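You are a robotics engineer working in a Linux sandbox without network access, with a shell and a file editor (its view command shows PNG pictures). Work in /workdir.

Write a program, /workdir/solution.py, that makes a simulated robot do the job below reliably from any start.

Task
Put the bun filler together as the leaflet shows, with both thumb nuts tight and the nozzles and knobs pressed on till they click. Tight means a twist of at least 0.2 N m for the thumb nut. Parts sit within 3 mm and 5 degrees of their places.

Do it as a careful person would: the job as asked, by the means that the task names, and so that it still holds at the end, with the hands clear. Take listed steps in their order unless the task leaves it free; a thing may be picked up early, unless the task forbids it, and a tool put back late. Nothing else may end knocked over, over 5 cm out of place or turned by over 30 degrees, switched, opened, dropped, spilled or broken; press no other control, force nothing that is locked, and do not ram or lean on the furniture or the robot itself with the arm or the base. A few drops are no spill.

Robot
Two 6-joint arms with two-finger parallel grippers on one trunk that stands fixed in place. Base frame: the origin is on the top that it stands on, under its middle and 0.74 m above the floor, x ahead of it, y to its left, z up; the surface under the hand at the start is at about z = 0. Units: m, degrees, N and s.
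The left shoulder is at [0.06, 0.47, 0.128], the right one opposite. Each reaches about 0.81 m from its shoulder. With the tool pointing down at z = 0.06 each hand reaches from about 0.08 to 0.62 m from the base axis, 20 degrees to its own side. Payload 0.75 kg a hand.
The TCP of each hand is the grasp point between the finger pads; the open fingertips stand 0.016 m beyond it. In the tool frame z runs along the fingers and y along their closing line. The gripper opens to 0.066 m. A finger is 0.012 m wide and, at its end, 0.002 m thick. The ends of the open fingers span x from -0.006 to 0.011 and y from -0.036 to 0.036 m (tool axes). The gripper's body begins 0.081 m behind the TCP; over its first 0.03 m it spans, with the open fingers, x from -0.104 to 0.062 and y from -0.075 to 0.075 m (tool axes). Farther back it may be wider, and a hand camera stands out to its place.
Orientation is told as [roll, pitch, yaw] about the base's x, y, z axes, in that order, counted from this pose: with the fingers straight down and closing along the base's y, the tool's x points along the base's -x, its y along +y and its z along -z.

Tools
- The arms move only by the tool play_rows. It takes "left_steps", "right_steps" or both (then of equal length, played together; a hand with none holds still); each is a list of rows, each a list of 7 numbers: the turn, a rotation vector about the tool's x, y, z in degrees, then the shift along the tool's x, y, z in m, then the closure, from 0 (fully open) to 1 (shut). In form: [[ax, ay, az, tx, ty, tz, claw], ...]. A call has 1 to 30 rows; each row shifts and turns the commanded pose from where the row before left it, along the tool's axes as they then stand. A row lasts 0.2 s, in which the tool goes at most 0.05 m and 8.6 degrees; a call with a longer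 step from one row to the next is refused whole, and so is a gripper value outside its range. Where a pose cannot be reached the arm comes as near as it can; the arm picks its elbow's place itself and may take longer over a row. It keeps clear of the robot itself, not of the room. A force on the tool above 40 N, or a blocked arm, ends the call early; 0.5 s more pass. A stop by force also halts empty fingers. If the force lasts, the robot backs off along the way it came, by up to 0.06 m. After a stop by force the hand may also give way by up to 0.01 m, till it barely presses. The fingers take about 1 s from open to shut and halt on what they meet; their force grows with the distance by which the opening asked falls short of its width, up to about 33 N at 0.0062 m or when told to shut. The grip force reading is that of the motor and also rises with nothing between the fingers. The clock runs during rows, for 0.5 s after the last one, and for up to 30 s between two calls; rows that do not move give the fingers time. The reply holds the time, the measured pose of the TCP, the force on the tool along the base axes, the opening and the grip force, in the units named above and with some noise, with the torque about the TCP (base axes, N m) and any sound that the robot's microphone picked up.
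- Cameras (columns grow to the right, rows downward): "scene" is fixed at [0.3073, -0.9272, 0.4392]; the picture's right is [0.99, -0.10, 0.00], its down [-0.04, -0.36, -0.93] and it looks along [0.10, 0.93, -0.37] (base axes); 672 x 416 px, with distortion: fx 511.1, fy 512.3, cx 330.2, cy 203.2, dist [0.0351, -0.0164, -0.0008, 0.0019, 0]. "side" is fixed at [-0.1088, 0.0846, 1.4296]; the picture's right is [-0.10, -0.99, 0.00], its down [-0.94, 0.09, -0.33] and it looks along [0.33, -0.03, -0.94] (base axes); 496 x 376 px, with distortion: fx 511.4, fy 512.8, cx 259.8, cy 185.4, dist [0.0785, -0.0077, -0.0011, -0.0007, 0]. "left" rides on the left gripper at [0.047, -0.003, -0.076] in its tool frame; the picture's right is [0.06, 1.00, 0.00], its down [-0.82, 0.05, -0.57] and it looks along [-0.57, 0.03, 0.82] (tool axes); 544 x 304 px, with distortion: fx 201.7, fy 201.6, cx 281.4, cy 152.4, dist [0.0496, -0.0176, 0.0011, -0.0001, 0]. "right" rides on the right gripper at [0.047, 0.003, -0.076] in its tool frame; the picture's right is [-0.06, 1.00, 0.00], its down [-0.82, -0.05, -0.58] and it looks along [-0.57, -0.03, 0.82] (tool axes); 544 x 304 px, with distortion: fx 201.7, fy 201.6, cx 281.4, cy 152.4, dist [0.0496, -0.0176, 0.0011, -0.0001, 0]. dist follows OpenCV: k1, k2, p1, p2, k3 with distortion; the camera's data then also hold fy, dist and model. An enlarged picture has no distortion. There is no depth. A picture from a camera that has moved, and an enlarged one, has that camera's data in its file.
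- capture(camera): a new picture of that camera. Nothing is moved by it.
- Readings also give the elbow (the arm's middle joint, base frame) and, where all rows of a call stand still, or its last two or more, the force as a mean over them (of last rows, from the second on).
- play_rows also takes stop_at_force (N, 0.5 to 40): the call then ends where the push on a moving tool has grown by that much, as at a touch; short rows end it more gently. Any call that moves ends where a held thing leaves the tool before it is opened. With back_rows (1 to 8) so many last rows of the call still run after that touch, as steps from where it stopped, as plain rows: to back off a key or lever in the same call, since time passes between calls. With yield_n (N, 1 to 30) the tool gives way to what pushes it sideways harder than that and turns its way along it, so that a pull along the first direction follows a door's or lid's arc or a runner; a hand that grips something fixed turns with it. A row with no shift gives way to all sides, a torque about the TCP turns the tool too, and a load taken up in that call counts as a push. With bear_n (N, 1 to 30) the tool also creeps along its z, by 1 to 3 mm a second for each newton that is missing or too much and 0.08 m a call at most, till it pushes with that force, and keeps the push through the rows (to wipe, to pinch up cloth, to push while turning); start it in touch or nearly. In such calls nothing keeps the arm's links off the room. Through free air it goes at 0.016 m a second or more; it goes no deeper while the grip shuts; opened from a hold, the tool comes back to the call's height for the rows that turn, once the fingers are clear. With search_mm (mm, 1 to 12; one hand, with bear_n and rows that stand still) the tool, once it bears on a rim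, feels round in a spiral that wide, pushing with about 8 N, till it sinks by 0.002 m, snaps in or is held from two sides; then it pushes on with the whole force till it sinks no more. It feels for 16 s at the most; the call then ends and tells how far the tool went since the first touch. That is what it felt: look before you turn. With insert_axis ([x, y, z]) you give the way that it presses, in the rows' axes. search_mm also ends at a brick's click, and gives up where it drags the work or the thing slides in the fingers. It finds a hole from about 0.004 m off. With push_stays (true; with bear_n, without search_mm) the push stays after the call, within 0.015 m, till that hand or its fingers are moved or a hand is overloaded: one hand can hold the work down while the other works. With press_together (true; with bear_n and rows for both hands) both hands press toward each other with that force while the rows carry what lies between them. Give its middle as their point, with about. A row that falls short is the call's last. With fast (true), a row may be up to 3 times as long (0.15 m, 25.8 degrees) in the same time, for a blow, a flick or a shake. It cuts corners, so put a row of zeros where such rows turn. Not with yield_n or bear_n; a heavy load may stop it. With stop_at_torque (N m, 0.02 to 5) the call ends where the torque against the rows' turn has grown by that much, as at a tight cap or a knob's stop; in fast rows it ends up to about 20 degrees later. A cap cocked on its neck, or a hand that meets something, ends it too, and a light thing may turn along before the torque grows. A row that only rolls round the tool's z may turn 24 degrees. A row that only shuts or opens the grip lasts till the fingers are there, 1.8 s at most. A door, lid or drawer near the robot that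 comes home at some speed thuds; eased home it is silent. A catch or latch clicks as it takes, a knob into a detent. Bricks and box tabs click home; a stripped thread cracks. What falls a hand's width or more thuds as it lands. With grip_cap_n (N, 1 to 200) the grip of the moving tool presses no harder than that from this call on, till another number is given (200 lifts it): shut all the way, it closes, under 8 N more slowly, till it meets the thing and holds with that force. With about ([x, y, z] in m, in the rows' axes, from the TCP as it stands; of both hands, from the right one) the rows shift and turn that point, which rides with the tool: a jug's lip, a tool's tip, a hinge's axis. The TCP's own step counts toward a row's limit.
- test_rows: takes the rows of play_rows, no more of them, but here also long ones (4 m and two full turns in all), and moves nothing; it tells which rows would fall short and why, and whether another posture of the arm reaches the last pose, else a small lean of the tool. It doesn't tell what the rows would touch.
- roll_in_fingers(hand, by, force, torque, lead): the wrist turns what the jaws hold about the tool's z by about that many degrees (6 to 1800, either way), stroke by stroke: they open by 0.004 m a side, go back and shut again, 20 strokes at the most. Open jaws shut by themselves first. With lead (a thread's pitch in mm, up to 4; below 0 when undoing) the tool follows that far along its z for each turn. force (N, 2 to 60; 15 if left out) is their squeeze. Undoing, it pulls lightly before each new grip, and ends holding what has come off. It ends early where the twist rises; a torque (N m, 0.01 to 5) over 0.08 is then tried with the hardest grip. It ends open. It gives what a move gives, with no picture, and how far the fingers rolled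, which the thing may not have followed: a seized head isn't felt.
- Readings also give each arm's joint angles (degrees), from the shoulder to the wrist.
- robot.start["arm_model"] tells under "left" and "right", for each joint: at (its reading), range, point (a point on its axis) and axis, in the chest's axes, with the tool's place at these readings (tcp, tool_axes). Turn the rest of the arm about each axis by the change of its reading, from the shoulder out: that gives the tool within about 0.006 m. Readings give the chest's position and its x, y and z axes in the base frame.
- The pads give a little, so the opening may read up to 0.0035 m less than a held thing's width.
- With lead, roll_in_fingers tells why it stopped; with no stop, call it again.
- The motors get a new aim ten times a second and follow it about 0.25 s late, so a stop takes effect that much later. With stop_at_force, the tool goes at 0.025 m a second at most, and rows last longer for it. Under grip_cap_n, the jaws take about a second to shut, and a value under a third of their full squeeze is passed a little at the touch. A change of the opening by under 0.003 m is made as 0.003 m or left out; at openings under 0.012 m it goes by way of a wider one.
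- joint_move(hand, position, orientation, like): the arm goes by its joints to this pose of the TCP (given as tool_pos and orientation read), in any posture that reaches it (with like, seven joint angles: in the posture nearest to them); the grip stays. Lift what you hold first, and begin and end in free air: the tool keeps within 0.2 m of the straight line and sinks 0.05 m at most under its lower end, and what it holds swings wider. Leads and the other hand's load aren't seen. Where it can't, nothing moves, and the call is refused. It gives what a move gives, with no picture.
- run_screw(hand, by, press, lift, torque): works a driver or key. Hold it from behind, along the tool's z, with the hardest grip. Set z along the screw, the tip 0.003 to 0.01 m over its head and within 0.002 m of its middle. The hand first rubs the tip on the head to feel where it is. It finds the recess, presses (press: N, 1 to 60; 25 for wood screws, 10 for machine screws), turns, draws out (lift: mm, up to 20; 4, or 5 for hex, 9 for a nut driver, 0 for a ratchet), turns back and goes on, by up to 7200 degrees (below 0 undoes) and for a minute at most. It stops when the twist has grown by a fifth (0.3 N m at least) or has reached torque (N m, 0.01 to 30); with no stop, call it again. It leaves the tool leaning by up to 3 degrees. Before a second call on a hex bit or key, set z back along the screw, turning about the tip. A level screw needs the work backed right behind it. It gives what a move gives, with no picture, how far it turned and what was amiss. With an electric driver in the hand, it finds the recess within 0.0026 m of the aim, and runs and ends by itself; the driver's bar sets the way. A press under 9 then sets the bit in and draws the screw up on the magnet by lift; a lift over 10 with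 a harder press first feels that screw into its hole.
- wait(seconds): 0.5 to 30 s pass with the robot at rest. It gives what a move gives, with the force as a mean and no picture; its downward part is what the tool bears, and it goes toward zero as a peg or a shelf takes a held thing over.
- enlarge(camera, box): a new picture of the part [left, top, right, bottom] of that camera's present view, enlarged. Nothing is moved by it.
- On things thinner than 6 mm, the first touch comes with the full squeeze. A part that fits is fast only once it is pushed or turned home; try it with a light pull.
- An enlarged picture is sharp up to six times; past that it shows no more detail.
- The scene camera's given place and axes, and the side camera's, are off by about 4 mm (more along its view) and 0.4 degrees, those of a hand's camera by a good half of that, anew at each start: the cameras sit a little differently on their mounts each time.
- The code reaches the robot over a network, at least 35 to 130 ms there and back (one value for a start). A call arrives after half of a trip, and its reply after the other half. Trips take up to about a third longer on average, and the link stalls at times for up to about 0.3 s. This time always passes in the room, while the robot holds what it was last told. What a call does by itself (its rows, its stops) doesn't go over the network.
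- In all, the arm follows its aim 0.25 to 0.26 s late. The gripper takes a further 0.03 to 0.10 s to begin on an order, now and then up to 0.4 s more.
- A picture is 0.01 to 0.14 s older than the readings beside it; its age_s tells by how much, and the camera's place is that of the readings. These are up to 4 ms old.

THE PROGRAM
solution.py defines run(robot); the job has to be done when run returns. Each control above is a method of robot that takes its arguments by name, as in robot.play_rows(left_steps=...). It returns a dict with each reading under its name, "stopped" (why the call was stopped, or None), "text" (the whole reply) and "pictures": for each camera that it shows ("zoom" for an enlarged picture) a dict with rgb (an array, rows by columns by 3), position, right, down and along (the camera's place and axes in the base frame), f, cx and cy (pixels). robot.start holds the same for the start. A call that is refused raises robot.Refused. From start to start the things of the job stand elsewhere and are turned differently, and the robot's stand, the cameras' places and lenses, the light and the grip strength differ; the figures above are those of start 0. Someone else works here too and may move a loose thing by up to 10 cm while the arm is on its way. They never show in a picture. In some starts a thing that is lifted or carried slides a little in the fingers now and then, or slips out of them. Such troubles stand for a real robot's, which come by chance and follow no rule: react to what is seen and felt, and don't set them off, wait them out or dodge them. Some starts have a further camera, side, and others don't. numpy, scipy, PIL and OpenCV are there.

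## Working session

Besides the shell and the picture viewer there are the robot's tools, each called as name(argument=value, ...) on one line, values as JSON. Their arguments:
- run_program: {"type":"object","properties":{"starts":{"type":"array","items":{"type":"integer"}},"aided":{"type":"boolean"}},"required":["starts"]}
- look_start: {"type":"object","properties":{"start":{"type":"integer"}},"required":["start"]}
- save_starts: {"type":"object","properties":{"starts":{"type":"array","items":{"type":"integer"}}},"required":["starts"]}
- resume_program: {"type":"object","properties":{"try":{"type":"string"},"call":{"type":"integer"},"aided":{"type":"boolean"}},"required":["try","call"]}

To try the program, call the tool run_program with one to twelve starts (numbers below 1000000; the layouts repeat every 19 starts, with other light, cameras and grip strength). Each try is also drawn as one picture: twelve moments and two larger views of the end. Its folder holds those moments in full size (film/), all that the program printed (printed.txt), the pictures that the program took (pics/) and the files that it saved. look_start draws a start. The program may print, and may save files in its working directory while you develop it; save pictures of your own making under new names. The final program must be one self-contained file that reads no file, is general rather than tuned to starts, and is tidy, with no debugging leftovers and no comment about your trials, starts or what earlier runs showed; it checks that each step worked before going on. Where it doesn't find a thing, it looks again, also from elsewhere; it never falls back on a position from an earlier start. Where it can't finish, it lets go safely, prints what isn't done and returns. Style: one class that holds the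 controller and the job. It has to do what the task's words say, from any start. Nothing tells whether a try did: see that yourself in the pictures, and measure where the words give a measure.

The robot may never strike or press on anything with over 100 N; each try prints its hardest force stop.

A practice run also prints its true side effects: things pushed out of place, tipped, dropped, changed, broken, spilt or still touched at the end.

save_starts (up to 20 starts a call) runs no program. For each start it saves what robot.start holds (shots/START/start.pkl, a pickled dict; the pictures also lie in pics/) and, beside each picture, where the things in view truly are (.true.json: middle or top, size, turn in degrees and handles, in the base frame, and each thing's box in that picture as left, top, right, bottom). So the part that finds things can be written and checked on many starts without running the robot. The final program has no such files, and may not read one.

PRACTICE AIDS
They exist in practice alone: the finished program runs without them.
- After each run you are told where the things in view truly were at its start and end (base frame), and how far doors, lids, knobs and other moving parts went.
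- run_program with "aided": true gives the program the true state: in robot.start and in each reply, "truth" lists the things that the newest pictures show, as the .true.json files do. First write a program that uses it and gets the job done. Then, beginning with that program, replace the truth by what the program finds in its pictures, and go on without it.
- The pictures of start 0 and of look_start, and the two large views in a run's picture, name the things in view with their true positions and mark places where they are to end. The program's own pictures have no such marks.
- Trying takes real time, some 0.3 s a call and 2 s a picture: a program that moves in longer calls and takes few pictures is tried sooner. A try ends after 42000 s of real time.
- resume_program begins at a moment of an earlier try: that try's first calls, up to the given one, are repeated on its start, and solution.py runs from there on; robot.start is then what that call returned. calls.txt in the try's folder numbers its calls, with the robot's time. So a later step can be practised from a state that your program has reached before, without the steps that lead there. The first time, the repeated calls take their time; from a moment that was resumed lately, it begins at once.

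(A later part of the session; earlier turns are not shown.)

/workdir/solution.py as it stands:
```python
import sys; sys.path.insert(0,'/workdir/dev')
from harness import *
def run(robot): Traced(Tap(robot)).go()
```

run_program(starts=[190,191,192,193,194,195,200,202,203,204,206,207])

```text
start 190: the program ran to its end; ended at 1679 s after 1284 calls; force stops 0; side effects: none; picture: runs/052_start190/film.png
truly, at the start (base frame, m): filler base middle [0.404, 0.005, 0.076], turned -90.0 degrees; inlet valve middle [0.282, 0.111, 0.011], turned -2.0 degrees; outlet valve middle [0.475, -0.188, 0.011], turned 172.0 degrees; pump barrel middle [0.193, 0.233, 0.035], turned -137.0 degrees; piston middle [0.638, -0.284, 0.044], turned 81.0 degrees; rod guide middle [0.469, -0.263, 0.008], turned 119.0 degrees; inlet valve middle [0.323, -0.285, 0.011], turned 68.0 degrees; outlet valve middle [0.444, -0.332, 0.011], turned -169.0 degrees; pump barrel middle [0.245, 0.395, 0.035], turned -36.0 degrees; piston middle [0.156, -0.262, 0.044], turned -156.0 degrees; rod guide middle [0.513, -0.074, 0.008], turned -97.0 degrees; clamp plate middle [0.17, 0.075, 0.005], turned 67.0 degrees; push bar middle [0.381, 0.266, 0.007], turned -153.0 degrees; hopper lid middle [0.585, 0.338, 0.018], turned 109.0 degrees; thumb nut middle [0.34, -0.228, 0.011], turned 26.0 degrees; nozzle middle [0.169, -0.168, 0.018], turned 114.0 degrees
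truly, at the end (base frame, m): filler base middle [0.403, 0.005, 0.076], turned -90.0 degrees; inlet valve middle [0.422, -0.082, 0.047], turned -33.0 degrees; outlet valve middle [0.366, -0.083, 0.047], turned 127.0 degrees; pump barrel middle [0.421, -0.028, 0.071], turned -136.0 degrees; piston middle [0.421, -0.082, 0.108], turned 58.0 degrees; rod guide middle [0.42, -0.029, 0.108], turned 149.0 degrees; inlet valve middle [0.421, -0.029, 0.047], turned 84.0 degrees; outlet valve middle [0.366, -0.028, 0.047], turned -124.0 degrees; pump barrel middle [0.421, -0.082, 0.071], turned -80.0 degrees; piston middle [0.421, -0.029, 0.108], turned -169.0 degrees; rod guide middle [0.421, -0.082, 0.108], turned -96.0 degrees; clamp plate middle [0.422, -0.056, 0.048], turned 91.0 degrees; push bar middle [0.421, -0.056, 0.135], turned 90.0 degrees; hopper lid middle [0.408, 0.116, 0.161], turned 79.0 degrees; thumb nut middle [0.421, 0.03, 0.063], turned 59.0 degrees; nozzle middle [0.366, -0.083, 0.07], turned -147.0 degrees

start 191: the program ran to its end; ended at 1599 s after 1108 calls; force stops 0; side effects: none; picture: runs/052_start191/film.png
truly, at the start (base frame, m): filler base middle [0.348, 0.02, 0.076], turned -90.0 degrees; inlet valve middle [0.078, 0.018, 0.011], turned 62.0 degrees; outlet valve middle [0.233, -0.157, 0.011], turned -95.0 degrees; pump barrel middle [0.468, 0.396, 0.035], turned -179.0 degrees; piston middle [0.447, -0.284, 0.044], turned -8.0 degrees; rod guide middle [0.098, -0.147, 0.008], turned -172.0 degrees; inlet valve middle [0.332, -0.217, 0.011], turned -8.0 degrees; outlet valve middle [0.459, -0.119, 0.011], turned 118.0 degrees; pump barrel middle [0.312, 0.318, 0.035], turned -24.0 degrees; piston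 middle [0.449, 0.033, 0.044], turned -173.0 degrees; rod guide middle [0.059, -0.079, 0.008], turned -20.0 degrees; clamp plate middle [0.211, 0.349, 0.005], turned 92.0 degrees; push bar middle [0.395, 0.283, 0.007], turned -76.0 degrees; hopper lid middle [0.589, 0.316, 0.018], turned -136.0 degrees; thumb nut middle [0.341, -0.307, 0.011], turned -43.0 degrees; nozzle middle [0.164, -0.216, 0.018], turned 174.0 degrees
truly, at the end (base frame, m): filler base middle [0.348, 0.02, 0.076], turned -90.0 degrees; inlet valve middle [0.364, -0.067, 0.047], turned -40.0 degrees; outlet valve middle [0.309, -0.013, 0.047], turned -109.0 degrees; pump barrel middle [0.364, -0.068, 0.071], turned 119.0 degrees; piston middle [0.365, -0.013, 0.108], turned 25.0 degrees; rod guide middle [0.364, -0.013, 0.108], turned 159.0 degrees; inlet valve middle [0.366, -0.012, 0.047], turned 7.0 degrees; outlet valve middle [0.31, -0.067, 0.047], turned 104.0 degrees; pump barrel middle [0.365, -0.013, 0.071], turned -52.0 degrees; piston middle [0.364, -0.068, 0.108], turned -177.0 degrees; rod guide middle [0.364, -0.067, 0.108], turned -34.0 degrees; clamp plate middle [0.365, -0.041, 0.048], turned 90.0 degrees; push bar middle [0.364, -0.04, 0.135], turned -90.0 degrees; hopper lid middle [0.353, 0.131, 0.161], turned -166.0 degrees; thumb nut middle [0.365, -0.125, 0.063], turned -20.0 degrees; nozzle middle [0.309, -0.014, 0.07], turned -133.0 degrees

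start 192: the program ran to its end; ended at 1825 s after 1366 calls; force stops 1, the hardest at 40 N; side effects: none; picture: runs/052_start192/film.png
truly, at the start (base frame, m): filler base middle [0.444, -0.091, 0.076], turned 84.0 degrees; inlet valve middle [0.361, 0.19, 0.011], turned -115.0 degrees; outlet valve middle [0.227, -0.109, 0.011], turned -44.0 degrees; pump barrel middle [0.322, -0.034, 0.035], turned 90.0 degrees; piston middle [0.378, -0.299, 0.044], turned -159.0 degrees; rod guide middle [0.153, -0.201, 0.008], turned 134.0 degrees; inlet valve middle [0.316, -0.152, 0.011], turned -35.0 degrees; outlet valve middle [0.433, -0.369, 0.011], turned -27.0 degrees; pump barrel middle [0.14, 0.161, 0.035], turned 97.0 degrees; piston middle [0.267, -0.182, 0.044], turned 15.0 degrees; rod guide middle [0.552, -0.323, 0.008], turned 123.0 degrees; clamp plate middle [0.225, 0.343, 0.005], turned -46.0 degrees; push bar middle [0.436, 0.22, 0.007], turned 98.0 degrees; hopper lid middle [0.558, 0.269, 0.018], turned -29.0 degrees; thumb nut middle [0.285, -0.393, 0.011], turned -58.0 degrees; nozzle middle [0.122, -0.311, 0.018], turned -147.0 degrees
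truly, at the end (base frame, m): filler base middle [0.444, -0.091, 0.076], turned 84.0 degrees; inlet valve middle [0.436, -0.002, 0.047], turned -120.0 degrees; outlet valve middle [0.485, -0.062, 0.047], turned -80.0 degrees; pump barrel middle [0.43, -0.057, 0.071], turned 82.0 degrees; piston middle [0.43, -0.057, 0.108], turned -136.0 degrees; rod guide middle [0.429, -0.057, 0.108], turned 112.0 degrees; inlet valve middle [0.43, -0.056, 0.047], turned -100.0 degrees; pump barrel middle [0.435, -0.003, 0.071], turned 121.0 degrees; piston middle [0.435, -0.003, 0.108], turned 8.0 degrees; rod guide middle [0.435, -0.003, 0.108], turned 141.0 degrees; clamp plate middle [0.433, -0.03, 0.048], turned -95.0 degrees; push bar middle [0.432, -0.031, 0.135], turned 84.0 degrees; hopper lid middle [0.427, -0.202, 0.161], turned -124.0 degrees; thumb nut middle [0.424, -0.114, 0.063], turned -162.0 degrees; nozzle middle [0.492, -0.007, 0.071], turned 54.0 degrees; thumb nut middle [0.442, 0.055, 0.063], turned 42.0 degrees
Setback: the outlet valve is not home
Setback: the outlet valve is not between the fingers
Setback: the outlet valve is not at its seat
Setback: the nozzle is not where it was
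Setback: the nozzle is not between the fingers

start 193: the program ran to its end; ended at 1568 s after 1107 calls; force stops 0; side effects: none; picture: runs/052_start193/film.png
truly, at the start (base frame, m): filler base middle [0.397, -0.03, 0.076], turned -90.0 degrees; inlet valve middle [0.223, -0.129, 0.011], turned -15.0 degrees; outlet valve middle [0.502, -0.176, 0.011], turned -11.0 degrees; pump barrel middle [0.399, 0.182, 0.035], turned 104.0 degrees; piston middle [0.507, -0.045, 0.044], turned -97.0 degrees; rod guide middle [0.23, -0.391, 0.008], turned -113.0 degrees; inlet valve middle [0.251, -0.2, 0.011], turned -144.0 degrees; outlet valve middle [0.24, 0.138, 0.011], turned 126.0 degrees; pump barrel middle [0.339, 0.258, 0.035], turned 80.0 degrees; piston middle [0.487, -0.255, 0.044], turned 12.0 degrees; rod guide middle [0.404, -0.245, 0.008], turned -90.0 degrees; clamp plate middle [0.129, 0.265, 0.005], turned 46.0 degrees; push bar middle [0.437, 0.275, 0.007], turned -148.0 degrees; hopper lid middle [0.606, 0.331, 0.018], turned 118.0 degrees; thumb nut middle [0.281, -0.08, 0.011], turned -3.0 degrees; nozzle middle [0.169, -0.205, 0.018], turned 171.0 degrees
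truly, at the end (base frame, m): filler base middle [0.397, -0.03, 0.076], turned -90.0 degrees; inlet valve middle [0.415, -0.063, 0.047], turned -31.0 degrees; outlet valve middle [0.359, -0.063, 0.047], turned -27.0 degrees; pump barrel middle [0.414, -0.117, 0.071], turned 74.0 degrees; piston middle [0.414, -0.118, 0.108], turned -100.0 degrees; rod guide middle [0.414, -0.117, 0.108], turned -99.0 degrees; inlet valve middle [0.415, -0.117, 0.047], turned -160.0 degrees; outlet valve middle [0.359, -0.118, 0.048], turned 80.0 degrees; pump barrel middle [0.415, -0.063, 0.071], turned 4.0 degrees; piston middle [0.415, -0.063, 0.108], turned 32.0 degrees; rod guide middle [0.415, -0.063, 0.108], turned -59.0 degrees; clamp plate middle [0.414, -0.091, 0.048], turned 90.0 degrees; push bar middle [0.415, -0.091, 0.135], turned 88.0 degrees; hopper lid middle [0.402, 0.081, 0.161], turned 87.0 degrees; thumb nut middle [0.415, -0.005, 0.063], turned 18.0 degrees; nozzle middle [0.359, -0.117, 0.07], turned -90.0 degrees

start 194: the program ran to its end; ended at 1774 s after 1264 calls; force stops 0; side effects: none; picture: runs/052_start194/film.png
truly, at the start (base frame, m): filler base middle [0.398, 0.17, 0.076], turned -90.0 degrees; inlet valve middle [0.138, 0.036, 0.011], turned -80.0 degrees; outlet valve middle [0.252, -0.135, 0.011], turned -113.0 degrees; pump barrel middle [0.27, 0.474, 0.035], turned 40.0 degrees; piston middle [0.472, -0.088, 0.044], turned 6.0 degrees; rod guide middle [0.54, -0.238, 0.008], turned -56.0 degrees; inlet valve middle [0.339, -0.119, 0.011], turned -47.0 degrees; outlet valve middle [0.429, -0.118, 0.011], turned 177.0 degrees; pump barrel middle [0.288, 0.351, 0.035], turned 100.0 degrees; piston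 middle [0.261, 0.12, 0.044], turned 55.0 degrees; rod guide middle [0.268, 0.235, 0.008], turned -153.0 degrees; clamp plate middle [0.135, 0.221, 0.005], turned 50.0 degrees; push bar middle [0.503, 0.449, 0.007], turned 110.0 degrees; hopper lid middle [0.636, 0.505, 0.018], turned -36.0 degrees; thumb nut middle [0.344, -0.21, 0.011], turned -94.0 degrees; nozzle middle [0.19, -0.045, 0.018], turned 134.0 degrees
truly, at the end (base frame, m): filler base middle [0.397, 0.17, 0.076], turned -90.0 degrees; inlet valve middle [0.415, 0.137, 0.047], turned -80.0 degrees; outlet valve middle [0.359, 0.137, 0.047], turned -68.0 degrees; pump barrel middle [0.415, 0.137, 0.071], turned -4.0 degrees; piston middle [0.414, 0.084, 0.108], turned 55.0 degrees; rod guide middle [0.414, 0.084, 0.108], turned 3.0 degrees; inlet valve middle [0.415, 0.082, 0.047], turned -18.0 degrees; outlet valve middle [0.358, 0.083, 0.047], turned -124.0 degrees; pump barrel middle [0.414, 0.084, 0.071], turned 26.0 degrees; piston middle [0.415, 0.137, 0.108], turned 72.0 degrees; rod guide middle [0.415, 0.137, 0.108], turned -153.0 degrees; clamp plate middle [0.414, 0.111, 0.048], turned 90.0 degrees; push bar middle [0.414, 0.111, 0.135], turned 89.0 degrees; hopper lid middle [0.402, 0.281, 0.161], turned -67.0 degrees; thumb nut middle [0.415, 0.025, 0.063], turned -85.0 degrees; nozzle middle [0.358, 0.083, 0.07], turned -11.0 degrees

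start 195: the program ran to its end; ended at 1627 s after 1167 calls; force stops 0; side effects: none; picture: runs/052_start195/film.png
truly, at the start (base frame, m): filler base middle [0.38, -0.033, 0.076], turned -94.0 degrees; inlet valve middle [0.154, 0.005, 0.011], turned -145.0 degrees; outlet valve middle [0.378, 0.269, 0.011], turned 176.0 degrees; pump barrel middle [0.268, 0.364, 0.035], turned -159.0 degrees; piston middle [0.48, -0.294, 0.044], turned 78.0 degrees; rod guide middle [0.497, -0.156, 0.008], turned 106.0 degrees; inlet valve middle [0.186, 0.052, 0.011], turned 104.0 degrees; outlet valve middle [0.256, 0.091, 0.011], turned 81.0 degrees; pump barrel middle [0.354, 0.196, 0.035], turned -122.0 degrees; piston middle [0.402, -0.389, 0.044], turned 156.0 degrees; rod guide middle [0.495, -0.418, 0.008], turned 90.0 degrees; clamp plate middle [0.142, 0.208, 0.005], turned -124.0 degrees; push bar middle [0.412, 0.349, 0.007], turned 78.0 degrees; hopper lid middle [0.617, 0.266, 0.018], turned 71.0 degrees; thumb nut middle [0.304, -0.37, 0.011], turned -21.0 degrees; nozzle middle [0.251, -0.194, 0.018], turned 25.0 degrees
truly, at the end (base frame, m): filler base middle [0.38, -0.033, 0.076], turned -94.0 degrees; inlet valve middle [0.395, -0.067, 0.047], turned 151.0 degrees; outlet valve middle [0.336, -0.117, 0.047], turned 113.0 degrees; pump barrel middle [0.391, -0.121, 0.071], turned 136.0 degrees; piston middle [0.391, -0.121, 0.108], turned 99.0 degrees; rod guide middle [0.395, -0.067, 0.108], turned 132.0 degrees; inlet valve middle [0.392, -0.121, 0.047], turned 70.0 degrees; outlet valve middle [0.339, -0.064, 0.047], turned 63.0 degrees; pump barrel middle [0.395, -0.067, 0.071], turned -139.0 degrees; piston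 middle [0.395, -0.067, 0.108], turned -162.0 degrees; rod guide middle [0.391, -0.121, 0.108], turned 132.0 degrees; clamp plate middle [0.394, -0.095, 0.048], turned -93.0 degrees; push bar middle [0.392, -0.095, 0.135], turned 86.0 degrees; hopper lid middle [0.393, 0.077, 0.161], turned 37.0 degrees; thumb nut middle [0.399, -0.009, 0.063], turned 41.0 degrees; nozzle middle [0.34, -0.064, 0.07], turned -67.0 degrees
Setback: the thumb nut is not between the fingers

start 200: the program ran to its end; ended at 1791 s after 1240 calls; force stops 0; side effects: none; picture: runs/052_start200/film.png
truly, at the start (base frame, m): filler base middle [0.411, 0.035, 0.076], turned -91.0 degrees; inlet valve middle [0.398, 0.427, 0.011], turned -73.0 degrees; outlet valve middle [0.241, -0.051, 0.011], turned -150.0 degrees; pump barrel middle [0.354, 0.274, 0.035], turned -34.0 degrees; piston middle [0.254, -0.163, 0.044], turned -89.0 degrees; rod guide middle [0.364, -0.235, 0.008], turned -61.0 degrees; inlet valve middle [0.276, -0.219, 0.011], turned 147.0 degrees; outlet valve middle [0.221, 0.214, 0.011], turned 153.0 degrees; pump barrel middle [0.501, 0.299, 0.035], turned -175.0 degrees; piston middle [0.207, -0.242, 0.044], turned 44.0 degrees; rod guide middle [0.29, 0.044, 0.008], turned -83.0 degrees; clamp plate middle [0.245, 0.368, 0.005], turned 71.0 degrees; push bar middle [0.442, 0.318, 0.007], turned -91.0 degrees; hopper lid middle [0.633, 0.384, 0.018], turned 144.0 degrees; thumb nut middle [0.282, 0.188, 0.011], turned 45.0 degrees; nozzle middle [0.591, -0.211, 0.018], turned 21.0 degrees
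truly, at the end (base frame, m): filler base middle [0.411, 0.035, 0.076], turned -91.0 degrees; inlet valve middle [0.427, 0.003, 0.047], turned -120.0 degrees; outlet valve middle [0.37, -0.051, 0.047], turned -121.0 degrees; pump barrel middle [0.428, 0.001, 0.071], turned -50.0 degrees; piston middle [0.428, 0.001, 0.108], turned -88.0 degrees; rod guide middle [0.425, -0.052, 0.108], turned -47.0 degrees; outlet valve middle [0.372, 0.003, 0.047], turned 152.0 degrees; pump barrel middle [0.425, -0.052, 0.071], turned 91.0 degrees; piston middle [0.425, -0.052, 0.108], turned 32.0 degrees; rod guide middle [0.427, 0.001, 0.108], turned -56.0 degrees; clamp plate middle [0.426, -0.026, 0.048], turned -92.0 degrees; push bar middle [0.426, -0.026, 0.135], turned -93.0 degrees; hopper lid middle [0.418, 0.146, 0.161], turned 113.0 degrees; thumb nut middle [0.425, -0.11, 0.063], turned -22.0 degrees; nozzle middle [0.37, -0.051, 0.07], turned 58.0 degrees; thumb nut middle [0.429, 0.06, 0.063], turned -16.0 degrees
Setback: the thumb nut is not where it was

start 202: the program ran to its end; ended at 1625 s after 1304 calls; force stops 0; side effects: none; picture: runs/052_start202/film.png
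truly, at the start (base frame, m): filler base middle [0.437, 0.015, 0.076], turned -90.0 degrees; inlet valve middle [0.277, 0.172, 0.011], turned -1.0 degrees; outlet valve middle [0.257, -0.146, 0.011], turned 178.0 degrees; pump barrel middle [0.407, 0.257, 0.035], turned 13.0 degrees; piston middle [0.574, -0.354, 0.044], turned 24.0 degrees; rod guide middle [0.079, -0.09, 0.008], turned -19.0 degrees; inlet valve middle [0.199, 0.201, 0.011], turned 51.0 degrees; outlet valve middle [0.26, 0.046, 0.011], turned -124.0 degrees; pump barrel middle [0.397, 0.4, 0.035], turned -60.0 degrees; piston middle [0.248, -0.374, 0.044], turned 115.0 degrees; rod guide middle [0.487, -0.249, 0.008], turned 170.0 degrees; clamp plate middle [0.172, 0.305, 0.005], turned 179.0 degrees; push bar middle [0.13, 0.004, 0.007], turned -16.0 degrees; hopper lid middle [0.513, 0.318, 0.018], turned 89.0 degrees; thumb nut middle [0.409, -0.455, 0.011], turned 42.0 degrees; nozzle middle [0.499, -0.342, 0.018], turned -91.0 degrees
truly, at the end (base frame, m): filler base middle [0.437, 0.015, 0.076], turned -90.0 degrees; inlet valve middle [0.454, -0.072, 0.047], turned -16.0 degrees; outlet valve middle [0.398, -0.018, 0.047], turned 179.0 degrees; pump barrel middle [0.453, -0.018, 0.071], turned -1.0 degrees; piston middle [0.453, -0.018, 0.108], turned 54.0 degrees; rod guide middle [0.453, -0.072, 0.108], turned -50.0 degrees; inlet valve middle [0.454, -0.017, 0.048], turned 65.0 degrees; outlet valve middle [0.398, -0.071, 0.047], turned -155.0 degrees; pump barrel middle [0.454, -0.071, 0.071], turned -105.0 degrees; piston middle [0.454, -0.071, 0.108], turned 100.0 degrees; rod guide middle [0.453, -0.018, 0.108], turned -127.0 degrees; clamp plate middle [0.453, -0.045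, 0.048], turned 90.0 degrees; push bar middle [0.453, -0.045, 0.135], turned -90.0 degrees; hopper lid middle [0.442, 0.127, 0.161], turned 59.0 degrees; thumb nut middle [0.454, -0.13, 0.063], turned 91.0 degrees; nozzle middle [0.397, -0.018, 0.071], turned -165.0 degrees

start 203: the program ran to its end; ended at 1638 s after 1184 calls; force stops 0; side effects: none; picture: runs/052_start203/film.png
truly, at the start (base frame, m): filler base middle [0.397, -0.03, 0.076], turned -90.0 degrees; inlet valve middle [0.196, -0.104, 0.011], turned -8.0 degrees; outlet valve middle [0.51, 0.083, 0.011], turned -29.0 degrees; pump barrel middle [0.284, 0.148, 0.035], turned 13.0 degrees; piston middle [0.259, -0.422, 0.044], turned -91.0 degrees; rod guide middle [0.375, -0.239, 0.008], turned -113.0 degrees; inlet valve middle [0.505, -0.023, 0.011], turned 68.0 degrees; outlet valve middle [0.286, 0.055, 0.011], turned -4.0 degrees; pump barrel middle [0.339, 0.405, 0.035], turned 24.0 degrees; piston middle [0.445, -0.33, 0.044], turned 29.0 degrees; rod guide middle [0.196, -0.233, 0.008], turned -50.0 degrees; clamp plate middle [0.193, 0.262, 0.005], turned -154.0 degrees; push bar middle [0.432, 0.389, 0.007], turned 83.0 degrees; hopper lid middle [0.566, 0.262, 0.018], turned 34.0 degrees; thumb nut middle [0.22, -0.166, 0.011], turned -115.0 degrees; nozzle middle [0.276, -0.085, 0.018], turned 152.0 degrees
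truly, at the end (base frame, m): filler base middle [0.397, -0.03, 0.076], turned -90.0 degrees; inlet valve middle [0.415, -0.064, 0.047], turned -39.0 degrees; pump barrel middle [0.414, -0.118, 0.071], turned -3.0 degrees; piston middle [0.414, -0.118, 0.108], turned -59.0 degrees; rod guide middle [0.414, -0.118, 0.108], turned -128.0 degrees; inlet valve middle [0.415, -0.117, 0.047], turned 35.0 degrees; outlet valve middle [0.359, -0.064, 0.048], turned -5.0 degrees; pump barrel middle [0.414, -0.063, 0.071], turned -140.0 degrees; piston middle [0.414, -0.063, 0.108], turned 57.0 degrees; rod guide middle [0.414, -0.063, 0.108], turned -50.0 degrees; clamp plate middle [0.415, -0.091, 0.048], turned 90.0 degrees; push bar middle [0.415, -0.09, 0.135], turned 89.0 degrees; hopper lid middle [0.402, 0.082, 0.161], turned 8.0 degrees; thumb nut middle [0.415, -0.005, 0.063], turned -91.0 degrees; nozzle middle [0.36, -0.064, 0.071], turned 60.0 degrees; thumb nut middle [0.415, -0.175, 0.063], turned 130.0 degrees
Setback: the inlet valve is not where it was
Setback: the barrel is not between the fingers

start 204: the program ran to its end; ended at 1712 s after 1229 calls; force stops 0; side effects: none; picture: runs/052_start204/film.png
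truly, at the start (base frame, m): filler base middle [0.391, 0.032, 0.076], turned -88.0 degrees; inlet valve middle [0.495, -0.059, 0.011], turned 11.0 degrees; outlet valve middle [0.195, 0.184, 0.011], turned -111.0 degrees; pump barrel middle [0.574, 0.329, 0.035], turned -143.0 degrees; piston middle [0.396, -0.201, 0.044], turned -105.0 degrees; rod guide middle [0.293, -0.181, 0.008], turned -178.0 degrees; inlet valve middle [0.446, 0.238, 0.011], turned -130.0 degrees; outlet valve middle [0.247, -0.033, 0.011], turned -155.0 degrees; pump barrel middle [0.096, 0.046, 0.035], turned 45.0 degrees; piston middle [0.35, -0.284, 0.044], turned -118.0 degrees; rod guide middle [0.163, -0.319, 0.008], turned -149.0 degrees; clamp plate middle [0.267, 0.255, 0.005], turned -93.0 degrees; push bar middle [0.434, 0.395, 0.007], turned -151.0 degrees; hopper lid middle [0.53, 0.225, 0.018], turned -90.0 degrees; thumb nut middle [0.257, -0.095, 0.011], turned 131.0 degrees; nozzle middle [0.375, -0.425, 0.018], turned 107.0 degrees
truly, at the end (base frame, m): filler base middle [0.391, 0.032, 0.076], turned -88.0 degrees; inlet valve middle [0.411, -0.055, 0.047], turned 42.0 degrees; outlet valve middle [0.356, -0.057, 0.048], turned -109.0 degrees; pump barrel middle [0.409, 0.0, 0.071], turned 174.0 degrees; piston middle [0.411, -0.055, 0.108], turned -99.0 degrees; rod guide middle [0.409, -0.001, 0.108], turned -161.0 degrees; inlet valve middle [0.409, 0.0, 0.047], turned -112.0 degrees; outlet valve middle [0.354, -0.003, 0.048], turned -136.0 degrees; pump barrel middle [0.411, -0.054, 0.071], turned -14.0 degrees; piston middle [0.409, -0.001, 0.108], turned -99.0 degrees; rod guide middle [0.41, -0.055, 0.108], turned 138.0 degrees; clamp plate middle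 [0.411, -0.028, 0.048], turned -87.0 degrees; push bar middle [0.409, -0.028, 0.135], turned 92.0 degrees; hopper lid middle [0.391, 0.145, 0.161], turned -102.0 degrees; thumb nut middle [0.407, 0.057, 0.063], turned -54.0 degrees; nozzle middle [0.353, -0.002, 0.071], turned -85.0 degrees
Setback: the outlet valve is not where it was

start 206: the program ran to its end; ended at 1676 s after 1195 calls; force stops 0; side effects: none; picture: runs/052_start206/film.png
truly, at the start (base frame, m): filler base middle [0.397, -0.03, 0.076], turned -90.0 degrees; inlet valve middle [0.302, -0.035, 0.011], turned 45.0 degrees; outlet valve middle [0.171, -0.299, 0.011], turned -130.0 degrees; pump barrel middle [0.238, 0.057, 0.035], turned 120.0 degrees; piston middle [0.276, -0.115, 0.044], turned 5.0 degrees; rod guide middle [0.244, -0.036, 0.008], turned -44.0 degrees; inlet valve middle [0.139, -0.199, 0.011], turned -5.0 degrees; outlet valve middle [0.473, -0.238, 0.011], turned 22.0 degrees; pump barrel middle [0.101, 0.169, 0.035], turned 51.0 degrees; piston middle [0.366, -0.373, 0.044], turned -2.0 degrees; rod guide middle [0.292, -0.409, 0.008], turned 34.0 degrees; clamp plate middle [0.298, 0.352, 0.005], turned 83.0 degrees; push bar middle [0.496, 0.023, 0.007], turned 95.0 degrees; hopper lid middle [0.511, 0.283, 0.018], turned 119.0 degrees; thumb nut middle [0.22, -0.319, 0.011], turned 12.0 degrees; nozzle middle [0.493, -0.44, 0.018], turned -9.0 degrees
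truly, at the end (base frame, m): filler base middle [0.397, -0.03, 0.076], turned -90.0 degrees; inlet valve middle [0.415, -0.117, 0.047], turned 90.0 degrees; outlet valve middle [0.359, -0.064, 0.047], turned -145.0 degrees; pump barrel middle [0.415, -0.064, 0.071], turned 90.0 degrees; piston middle [0.414, -0.064, 0.108], turned -10.0 degrees; rod guide middle [0.414, -0.118, 0.108], turned -44.0 degrees; inlet valve middle [0.415, -0.063, 0.047], turned -35.0 degrees; outlet valve middle [0.358, -0.118, 0.047], turned 37.0 degrees; pump barrel middle [0.414, -0.117, 0.071], turned 35.0 degrees; piston middle [0.414, -0.117, 0.108], turned 29.0 degrees; rod guide middle [0.414, -0.065, 0.108], turned 78.0 degrees; clamp plate middle [0.415, -0.091, 0.048], turned -90.0 degrees; push bar middle [0.414, -0.091, 0.135], turned 90.0 degrees; hopper lid middle [0.403, 0.082, 0.161], turned 89.0 degrees; thumb nut middle [0.415, -0.175, 0.063], turned 31.0 degrees; nozzle middle [0.359, -0.063, 0.07], turned -54.0 degrees
Setback: the outlet valve is not where it was
Setback: the clamp plate is not between the fingers
Setback: the clamp plate is not between the fingers
Setback: the clamp plate is not between the fingers

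start 207: the program ran to its end; ended at 1703 s after 1209 calls; force stops 0; side effects: none; picture: runs/052_start207/film.png
truly, at the start (base frame, m): filler base middle [0.394, -0.03, 0.076], turned -90.0 degrees; inlet valve middle [0.144, 0.148, 0.011], turned 28.0 degrees; outlet valve middle [0.287, -0.019, 0.011], turned -36.0 degrees; pump barrel middle [0.504, 0.067, 0.035], turned 177.0 degrees; piston middle [0.174, -0.031, 0.044], turned 47.0 degrees; rod guide middle [0.299, -0.419, 0.008], turned -32.0 degrees; inlet valve middle [0.495, 0.148, 0.011], turned 19.0 degrees; outlet valve middle [0.1, 0.168, 0.011], turned -107.0 degrees; pump barrel middle [0.376, 0.239, 0.035], turned -120.0 degrees; piston middle [0.223, -0.354, 0.044], turned 41.0 degrees; rod guide middle [0.117, -0.231, 0.008], turned 138.0 degrees; clamp plate middle [0.294, 0.293, 0.005], turned 87.0 degrees; push bar middle [0.259, 0.098, 0.007], turned 121.0 degrees; hopper lid middle [0.566, 0.298, 0.018], turned 5.0 degrees; thumb nut middle [0.124, -0.107, 0.011], turned -177.0 degrees; nozzle middle [0.299, -0.281, 0.018], turned -3.0 degrees
truly, at the end (base frame, m): filler base middle [0.394, -0.03, 0.076], turned -90.0 degrees; inlet valve middle [0.412, -0.063, 0.047], turned -3.0 degrees; outlet valve middle [0.356, -0.063, 0.047], turned -66.0 degrees; pump barrel middle [0.411, -0.118, 0.071], turned -152.0 degrees; piston middle [0.411, -0.063, 0.108], turned 12.0 degrees; rod guide middle [0.411, -0.118, 0.108], turned -2.0 degrees; inlet valve middle [0.411, -0.118, 0.047], turned 15.0 degrees; outlet valve middle [0.355, -0.118, 0.047], turned -140.0 degrees; pump barrel middle [0.411, -0.063, 0.071], turned 164.0 degrees; piston middle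 [0.411, -0.118, 0.108], turned 55.0 degrees; rod guide middle [0.412, -0.064, 0.108], turned 107.0 degrees; clamp plate middle [0.412, -0.091, 0.048], turned 90.0 degrees; push bar middle [0.411, -0.091, 0.135], turned 89.0 degrees; hopper lid middle [0.399, 0.081, 0.161], turned -25.0 degrees; thumb nut middle [0.411, -0.176, 0.063], turned 174.0 degrees; nozzle middle [0.355, -0.064, 0.07], turned -152.0 degrees
Setback: the outlet valve is not where it was
```

```bash
cd /workdir; cp dev/core.py solution.py; for s in 190 191 192 193 194 195 200 202 203 204 206 207; do echo "=== $s $(./lg 052 $s | grep -c snap) snaps; $(./lg 052 $s | grep 'DONE\|FAILED')"; ./sm 052 $s | grep 'stuck\|!!\|STOP\|screwed\|press(2[48],False\|press(31' | sed 's/ *$//' | cut -c1-520; done
```

```text
=== 190 4 snaps; [1280 1673s] DONE 19
585s 7 thumb: <right 25/25 6.1> =[0.2 0.2 7.9 -0.8 -0.9 0.]   strokesleft32tilt3,-6/e51 screwed(True,88) =[-0.2 -0.3 0.7 -1. -0.6 -0.]
1008s 8 thumb: <right 0/0 2.1> =[-0.4 -0.8 9.2 -1.3 0.9 -0.]   strokesright120tilt-2,2/e77 screwed(True,26) =[-0.4 -0.7 0.1 -0.4 -0. -0.]
=== 191 4 snaps; [1104 1593s] DONE 19
511s 7 thumb: <right 20/20 4.4> =[-0. -0.5 8.5 -0.6 -1. -0.]   strokesleft56tilt6,1/e55 screwed(True,50) =[-0.2 -0.3 0.6 -1. -0.6 -0.]
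823s 8 thumb: <right 0/0 2.1> =[0.2 -0.1 8.7 -0.6 -0.9 -0.]   strokesright120tilt-2,2/e86 screwed(True,29) =[-0.4 -0.2 0.2 0.8 -0.4 -0.]
1255s 13 push: <left 25/25 5.8> stuck24.8] stuck23.6] press(6,False) =[0.1 -0.5 -0.2 0.3 -0.1 -0.4]
=== 192 4 snaps; [1362 1819s] DONE 19
382s 3 outlet: <right 25/25 8.1> stuck5.9] press(16,False) =[0.8 -0.4 -0.1 -2. -4.3 -0.]   press(24,False) =[-0.5 -1.4 1.1 -4. 5.2 0.]   !!Setback: the outlet valve is not home
465s 3 outlet: <left 25/25 10.7> STOP[the force on the tool passed its limit a] !!Setback: the outlet valve is not between the fingers
484s 3 outlet: !!Setback: the outlet valve is not at its seat
675s 7 thumb: <right 5/5 2.9> stuck16.4] =[0.4 -0.1 7.2 1. -0.3 -0.]   strokesright48tilt-3,-3/e60 screwed(True,58) =[-0.1 0.3 0.3 -0.1 0.2 -0.]
977s 8 thumb: <left 25/25 4.8> =[0.5 -0.2 8.1 1. -0.5 -0.]   strokesleft120tilt-6,-3/e59 screwed(True,32) =[0.4 -0.6 0.3 1.4 -0.6 -0.]
1180s 9 piston: <right 15/15 4.0> stuck4.6] press(16,False) =[1. -0.2 -0.6 -0.6 -1.5 -0.]
1371s 13 push: <0s> <right 25/25 5.0> stuck18.5] press(6,False) =[0. -0.5 -0.6 -1.4 -0.5 -0.1]
1510s 16 nozzle: <1s> !!Setback: the nozzle is not where it was
1574s 16 nozzle: 1578s] MISSING [] <right 20/20 5.8> stuck6.3] *snap* press(28,True) =[1.8 0.8 -1.5 1.2 -3. -0.]
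1655s 17 nozzle: <0s> STOP[the held thing left the tool; the comman] !!Setback: the nozzle is not between the fingers
=== 193 4 snaps; [1103 1561s] DONE 19
599s 7 thumb: <right 20/20 4.1> =[0. -0.2 8.9 0. -0.9 -0.]   strokesright72tilt-9,-3/e48 screwed(True,40) =[0.1 0.2 0.8 0. -1. 0.]
852s 8 thumb: <right 0/0 2.1> =[0.3 0.7 9. -0.7 -0.7 -0.]   strokesright120tilt-2,2/e86 screwed(True,29) =[0.4 0.3 1.2 -0.5 0. -0.]
=== 194 4 snaps; [1260 1768s] DONE 19
646s 7 thumb: <left 5/5 2.9> =[0.2 0.4 8.1 -0.5 -0.9 0.]   strokesleft48tilt-3,-0/e87 screwed(True,57) =[0.4 0.4 0.7 -0.5 -0.6 0.]
956s 8 thumb: <right 20/20 4.2> =[0.3 0.2 8.1 -0.8 -0.4 -0.]   strokesleft96tilt-3,6/e54 screwed(True,37) =[0.1 0.6 1.7 -0.2 -0.3 0.]
=== 195 4 snaps; [1163 1621s] DONE 19
573s 7 thumb: <right 15/15 3.2> STOP[the held thing left the tool; the comman] !!Setback: the thumb nut is not between the fingers
587s 7 thumb: 592s] MISSING [] <right 15/15 3.4> =[0.1 0.4 7.8 0.1 -1.1 0.]   strokesright72tilt-9,-3/e55 screwed(True,45) =[0.1 0.2 0.1 0.3 -1.1 0.]
855s 8 thumb: <right 0/0 2.1> =[-0. -0.4 8.4 -0.7 -1.1 0.]   strokesright120tilt-2,2/e92 screwed(True,34) =[-0.4 -0.3 -0.2 -0.7 -0.6 -0.]
1060s 9 piston: <right 10/10 2.9> stuck2.7] press(16,False) =[-0.2 0. 1.1 0.2 0.2 0.]
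=== 200 4 snaps; [1236 1784s] DONE 19
585s 7 thumb: <left 0/0 5.8> =[-0. -0.3 8.7 -1. -0.8 -0.]   strokesleft40tilt0,-6/e55 screwed(True,61) =[-0.2 -0.2 1. -0.9 -0.5 -0.]
914s 8 thumb: <0s> <right 5/5 2.1> !!Setback: the thumb nut is not where it was
951s 8 thumb: 956s] MISSING [] <right 15/15 4.1> =[0.5 0.3 8.9 -1.1 -0.3 -0.]   strokesright120tilt-2,2/e69 screwed(True,29) =[0.6 0.9 0.8 -0.9 -0.4 0.]
1309s 11 rod: <right 25/25 7.1> stuck18.] press(16,False) =[0.4 0.5 5.7 3.6 -2.8 0.]   press(24,False) =[0.1 -0.1 1.1 0.1 0.2 0.]
1433s 13 push: <0s> <right 25/25 5.3> stuck2.8] press(6,False) =[-0.2 -0.3 0.8 1.8 0.7 0.2]
=== 202 4 snaps; [1300 1619s] DONE 19
524s 7 thumb: <right 30/30 10.2> =[0.4 0.4 8.1 -0.3 -0.7 -0.]   strokesleft32tilt3,-6/e44 screwed(True,86) =[0.2 -0.1 1.1 -0.6 -0.2 0.]
938s 8 thumb: <right 5/5 2.1> =[0.5 0.7 7.8 0.5 0.1 0.]   strokesright120tilt-2,2/e68 screwed(True,35) =[0.3 0.3 0.4 -0.2 0.7 0.]
1421s 16 nozzle: <0s> press(28,False) =[-0.9 2.5 -1.1 3.3 2.9 0.]   *snap* press(24,True) =[-0.7 1.3 -0.3 2. 1.3 0.]
=== 203 4 snaps; [1180 1632s] DONE 19
278s 1 inlet: <right 20/20 6.9> !!Setback: the inlet valve is not where it was
454s 4 barrel: <0s> STOP[the held thing left the tool; the comman] !!Setback: the barrel is not between the fingers
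634s 7 thumb: <right 15/15 3.7> =[0.1 0.4 8.5 -0.3 -1.1 0.]   strokesright72tilt-9,-3/e51 screwed(True,47) =[0.1 -0. 1.3 -0.2 -1. 0.]
890s 8 thumb: <right -5/-5 4.1> =[-0.2 -0.3 9.6 -0.8 -0.1 -0.]   strokesright120tilt-2,2/e88 screwed(True,30) =[-0.2 -0.5 0.6 -0.4 -0.4 -0.]
=== 204 4 snaps; [1225 1706s] DONE 19
344s 2 outlet: <left 10/10 4.3> !!Setback: the outlet valve is not where it was
504s 6 clamp: <left 25/25 6.5> stuck62.5] press(6,False) =[-0.2 0.2 0.4 0.2 -0.2 0.6]
560s 7 thumb: <1s> <left 0/0 4.5> =[-0.2 -0.3 8.3 -0.6 -0.6 0.]   strokesleft40tilt-7,-5/e53 screwed(True,71) =[-0.3 -0.2 0.8 -0.6 -0.5 -0.]
957s 8 thumb: <right 0/0 2.1> =[-0.1 -0.8 8. -0.2 -0.6 -0.]   strokesright120tilt-2,2/e72 screwed(True,33) =[-0.5 -0.3 -0.6 0.1 -0.3 -0.]
1179s 9 piston: <right 20/20 5.2> stuck40.7] press(16,False) =[-0.1 0.5 -0.8 0.4 0.5 -0.]
=== 206 4 snaps; [1191 1669s] DONE 19
381s 2 outlet: <right 0/0 3.7> !!Setback: the outlet valve is not where it was
556s 6 clamp: <0s> STOP[the held thing left the tool; the comman] !!Setback: the clamp plate is not between the fingers
574s 6 clamp: 579s] MISSING [] <right 5/5 2.6> STOP[the held thing left the tool; the comman] !!Setback: the clamp plate is not between the fingers
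630s 6 clamp: 634s] MISSING [] <right 0/0 3.7> STOP[the held thing left the tool; the comman] !!Setback: the clamp plate is not between the fingers
692s 7 thumb: <right 20/20 4.0> =[0.2 -0.6 9. 0. -1.5 -0.]   strokesright72tilt-9,-3/e49 screwed(True,40) =[0.2 -0.4 1.5 0.3 -1.1 -0.]
933s 8 thumb: <right 0/0 2.1> =[0. 0.1 9.9 -0.8 -0. 0.]   strokesright120tilt-2,2/e86 screwed(True,30) =[0.2 0. 0.7 -0.5 -0.7 0.]
1258s 12 rod: <right 5/5 3.1> press(16,False) =[-1.4 0.5 2.8 0.5 -1.2 -0.]   press(24,False) =[0. -0.1 0.6 -0.5 0.2 -0.]
1323s 13 push: <right 10/10 2.5> stuck26.] stuck2.8] press(6,False) =[-0. 0. -0.4 0.4 -0. 0.2]
=== 207 4 snaps; [1205 1696s] DONE 19
414s 3 outlet: <1s> !!Setback: the outlet valve is not where it was
671s 7 thumb: <right 15/15 3.6> =[0.1 0.2 8.5 -0.4 -1.2 0.]   strokesright72tilt-9,-3/e52 screwed(True,50) =[0.2 -0.1 0.9 -0.2 -1.1 0.]
959s 8 thumb: <right 0/0 2.1> =[-0.3 -0.6 7.7 -0.3 -1. 0.]   strokesright120tilt-2,2/e88 screwed(True,37) =[-0.3 -0.4 -0.7 -1.2 -0.5 -0.]
1404s 13 push: <right 15/15 5.5> stuck24.2] press(6,False) =[-0. -0. -0. -0.5 0.3 0.]
```

```bash
cd /workdir; ./lg 052 192 | awk '/STEP 3 /{p=1} /STEP 4 /{p=0} p' | cut -c1-250
```

```text
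[222 382s] STEP 3 outlet valve
[222 382s] PLAN outlet valve [438. -365. -0.] right 25/25 cost 8.1 to seat 0s
[222 382s] PICK outlet valve right [438. -365. -0.] cost 8.11 slant 0.00 lean 25.00
[225 388s] locate seek q0.56 e135 [1.9 4.6 0.7 0.2 -0.3 -0.]
[226 390s] settle True 1 [-1. -0.3 0.7]
[227 390s] locate seek q0.53 e133 [0.1 -0.2 0.3 0.1 -0.2 0.]
[228 392s] settle True 1 [-0. 0.5 1.1]
[231 394s] measure_hold fit q0.66 e79 [0.1 -0. 0.7 0.7 -2.8 0.]
[231 394s] measure_hold seek q0.68 e78 [-0. -0. 1. 0.9 -3.5 -0.]
[231 394s] hold [3.9 -0. 11.7] axis [-22.3 0.] w 10.70
[234 400s] measure_hold fit q0.62 e169 [0. -0. -1.8 0.2 -1. -0.]
[234 400s] measure_hold seek q0.62 e169 [0.1 0. -1.9 0.1 -1. -0.]
[234 400s] hold [4.8 -0. 13.3] axis [-21.2 0.2] w 10.70
[234 400s] measure_filler seek q0.34 e505 [-1.1 1.1 2.4 -0.1 0.4 -0.5]
[236 402s] settle True 2 [-0.6 -1. -0.9]
[237 404s] stir from [0.3 -0. 6.2] F [5.2, 6.2, 10.3]
[239 408s] bear 9 [0.4 0.6 0.7] [0.6 -0.4 5.9] F [-3.3, -3.0, 10.0] 10.70
[240 410s] bear 15 [0.4 0.4 0.7] [0.4 -0.4 5.9] F [7.1, 8.8, 18.9] 10.70
[240 410s] SINK False [0.4 -0.4 5.9] F [7.1, 8.8, 18.9]
[243 412s] measure_hold fit q0.62 e169 [-1. -0.3 0.4 -1.2 3.8 0.]
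[243 412s] measure_hold seek q0.64 e171 [-1. -0.3 0.2 -1.5 4.8 0.]
[243 412s] hold [4.6 -0. 12.9] axis [-25.2 0.3] w 10.70
[243 412s] measure_filler seek q0.36 e488 [-0.1 1. 1.5 -0. 0.2 -0.3]
[246 416s] settle True 3 [0.5 -0.1 -0.7]
[247 417s] stir from [1.1 -1. 4.9] F [4.3, 4.0, 5.2]
[249 421s] bear 9 [0.1 -0.9 -0.7] [-0.9 -0.2 3.2] F [8.0, 7.0, 10.4] 10.70
[250 423s] bear 15 [-0.7 -2.2 -3.6] [-2.3 0.4 0.2] F [-1.3, -0.3, 11.0] 10.70
[250 423s] SINK True [-2.3 0.4 0.2] F [-1.3, -0.3, 11.0]
[256 429s] PRESS 16 False 6:-0.8,-2.0,-0.3/13 8:-0.6,-1.8,-0.5/15 11:-0.6,-1.8,-0.4/14 14:-0.6,-1.8,-0.4/12 16:-0.7,-1.9,-0.4/16 0:-0.7,-1.7,-1.1/9
[262 435s] measure_filler seek q0.36 e948 [-0.4 0.5 1.4 -0.2 -0.1 0.]
[262 435s] placement fit q0.46 e204 [0.3 -0.3 -0.6 -0. -0.9 0.]
[262 435s] placement seek q0.53 e210 [1.2 -0.7 -4.6 -2. -4.3 -0.]
[262 435s] PLACED outlet valve [0.8 -0.4 -0.1 -2. -4.3 -0.] clicked False 
[267 444s] measure_filler seek q0.39 e1007 [0.2 -1.2 -0.2 -0. -0.4 0.3]
[269 447s] settle True 2 [0.5 -1. -1.1]
[278 456s] PRESS 24 False 6:-1.2,0.9,1.7/8 9:-1.2,0.8,1.5/11 12:-1.1,0.9,1.3/18 15:-1.6,2.0,1.1/15 18:-1.5,2.3,0.9/21 21:-1.9,3.6,0.5/25 24:-2.5,4.2,0.6/31 0:-0.3,1.8,2.0/8
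[283 461s] measure_filler seek q0.47 e1318 [-0.4 -0.3 -0.4 -0.1 0.3 0.]
[283 461s] placement fit q0.54 e210 [0.5 -0.6 1. -0.5 0.8 0.]
[283 461s] placement seek q0.60 e216 [0.7 -0.5 -1.3 -4. 5.2 0.]
[283 461s] PLACED outlet valve [-0.5 -1.4 1.1 -4. 5.2 0.] clicked False 
[283 461s] PRINT Setback: the outlet valve is not home
[286 465s] STEP 3 outlet valve
[286 465s] PLAN outlet valve [490. 1. 37.] left 25/25 cost 10.7 to seat 0s
[286 465s] PICK outlet valve left [490. 1. 37.] cost 10.65 slant 0.00 lean 25.00
[289 468s] locate seek q0.68 e110 [0.3 -0.5 0.7 -5.5 -2.7 0.]
[290 470s] settle True 1 [0.3 -0.3 1.]
[291 470s] locate seek q0.64 e109 [1. -2. 0.1 -5.4 -3. 0.]
[292 471s] settle True 1 [-0.1 0.2 -0.2]
[295 474s] measure_hold fit q0.51 e64 [2.5 -2.7 -1.5 -3.6 -3. -0.]
[295 474s] measure_hold seek q0.63 e67 [1.8 -2. 0.5 -8. -7.8 -0.]
[295 474s] hold [2.6 -0.1 10.6] axis [-13.7 0.2] w 10.70
[298 479s] measure_hold fit q0.57 e136 [-1. 1.2 1.5 2. 1.9 0.]
[298 479s] measure_hold seek q0.57 e134 [-1.1 1.3 1.6 2.1 2.1 0.]
[298 479s] hold [3.1 0. 8.9] axis [-16.5 0.1] w 10.70
[298 479s] measure_filler seek q0.42 e568 [-3.1 -5.5 1.6 -0.4 -0.2 0.2]
[298 479s] SINK True [22.8 24.4 1.8] F [-7.8, 9.4, 15.4]
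[299 481s] STOP stopped in row 3 (left hand): the force on the tool passed its limit at 40 N (the readings are from after the 
[299 481s] PRINT Setback: the outlet valve is not between the fingers
[302 484s] STEP 3 outlet valve
[306 488s] measure_filler seek q0.48 e1408 [0.9 2.5 -0.3 -0.1 0.5 0.]
[306 488s] placement fit q0.15 e210 [0.1 0. 0.4 -0.2 0.8 0.]
[306 488s] placement seek q0.19 e156 [0.8 -0.8 -9.3 -1.2 0.2 0.]
[306 488s] PRINT Setback: the outlet valve is not at its seat
[309 492s] STEP 3 outlet valve
[313 498s] SPOT left [476. 115. 303.] 2s 1 looks ['outlet valve']
[313 498s] MISSING []
[313 498s] PLAN outlet valve [466. 29. 36.] left 25/25 cost 9.3 to seat 0s
[313 498s] PICK outlet valve left [466. 29. 36.] cost 9.28 slant 0.00 lean 25.00
[316 507s] locate seek q0.68 e135 [0.8 -0.8 -0.1 -0. -1. -0.]
[317 509s] settle True 1 [-0.9 1.6 0.3]
[318 509s] locate seek q0.58 e133 [0.4 -0.1 0.2 -0.1 -1.2 -0.]
[319 510s] settle True 1 [-0.7 0.5 1.1]
[322 513s] measure_hold fit q0.56 e75 [0.4 -0.2 0.6 -0.7 -2.5 -0.]
[322 513s] measure_hold seek q0.57 e74 [0.3 -0.2 0.8 -1. -3.3 -0.]
[322 513s] hold [2.8 -0. 12.6] axis [-22.1 0.1] w 10.70
[325 516s] measure_hold fit q0.66 e149 [0.3 -0.1 -0.2 -0.4 -0.6 -0.]
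[325 516s] measure_hold seek q0.66 e147 [0.3 -0.1 -0.1 -0.5 -0.8 0.]
[325 516s] hold [2.8 -0. 12.8] axis [-21.4 0.3] w 10.70
[325 516s] measure_filler seek q0.39 e910 [1.5 0.4 -0.1 0.2 -0.7 0.]
[326 518s] settle True 1 [-1. 0.6 -2.]
[327 520s] stir from [0. -0.7 4.4] F [0.3, -1.9, 7.3]
[328 523s] SINK True [0.4 -0.5 0.4] F [-4.5, 4.3, 2.8]
[334 529s] PRESS 16 False 6:0.5,0.3,0.2/7 8:-0.1,0.5,-0.1/10 11:-0.6,0.8,-1.1/14 14:-0.6,0.9,-1.3/13 16:-0.6,0.8,-1.3/16 0:-0.5,1.2,-1.0/13
[340 534s] measure_filler seek q0.40 e1263 [0.7 0. 0.1 -0.1 0.2 -0.2]
[340 534s] placement fit q0.50 e202 [1. -0. 0. -0. 0. -0.]
[340 534s] placement seek q0.50 e204 [1.7 0.6 -2.6 -2.3 -0.4 0.]
[340 534s] PLACED outlet valve [0.8 -0.4 -0.3 -0. 0. -0.] clicked False 
[340 534s] checkpoint 3
```

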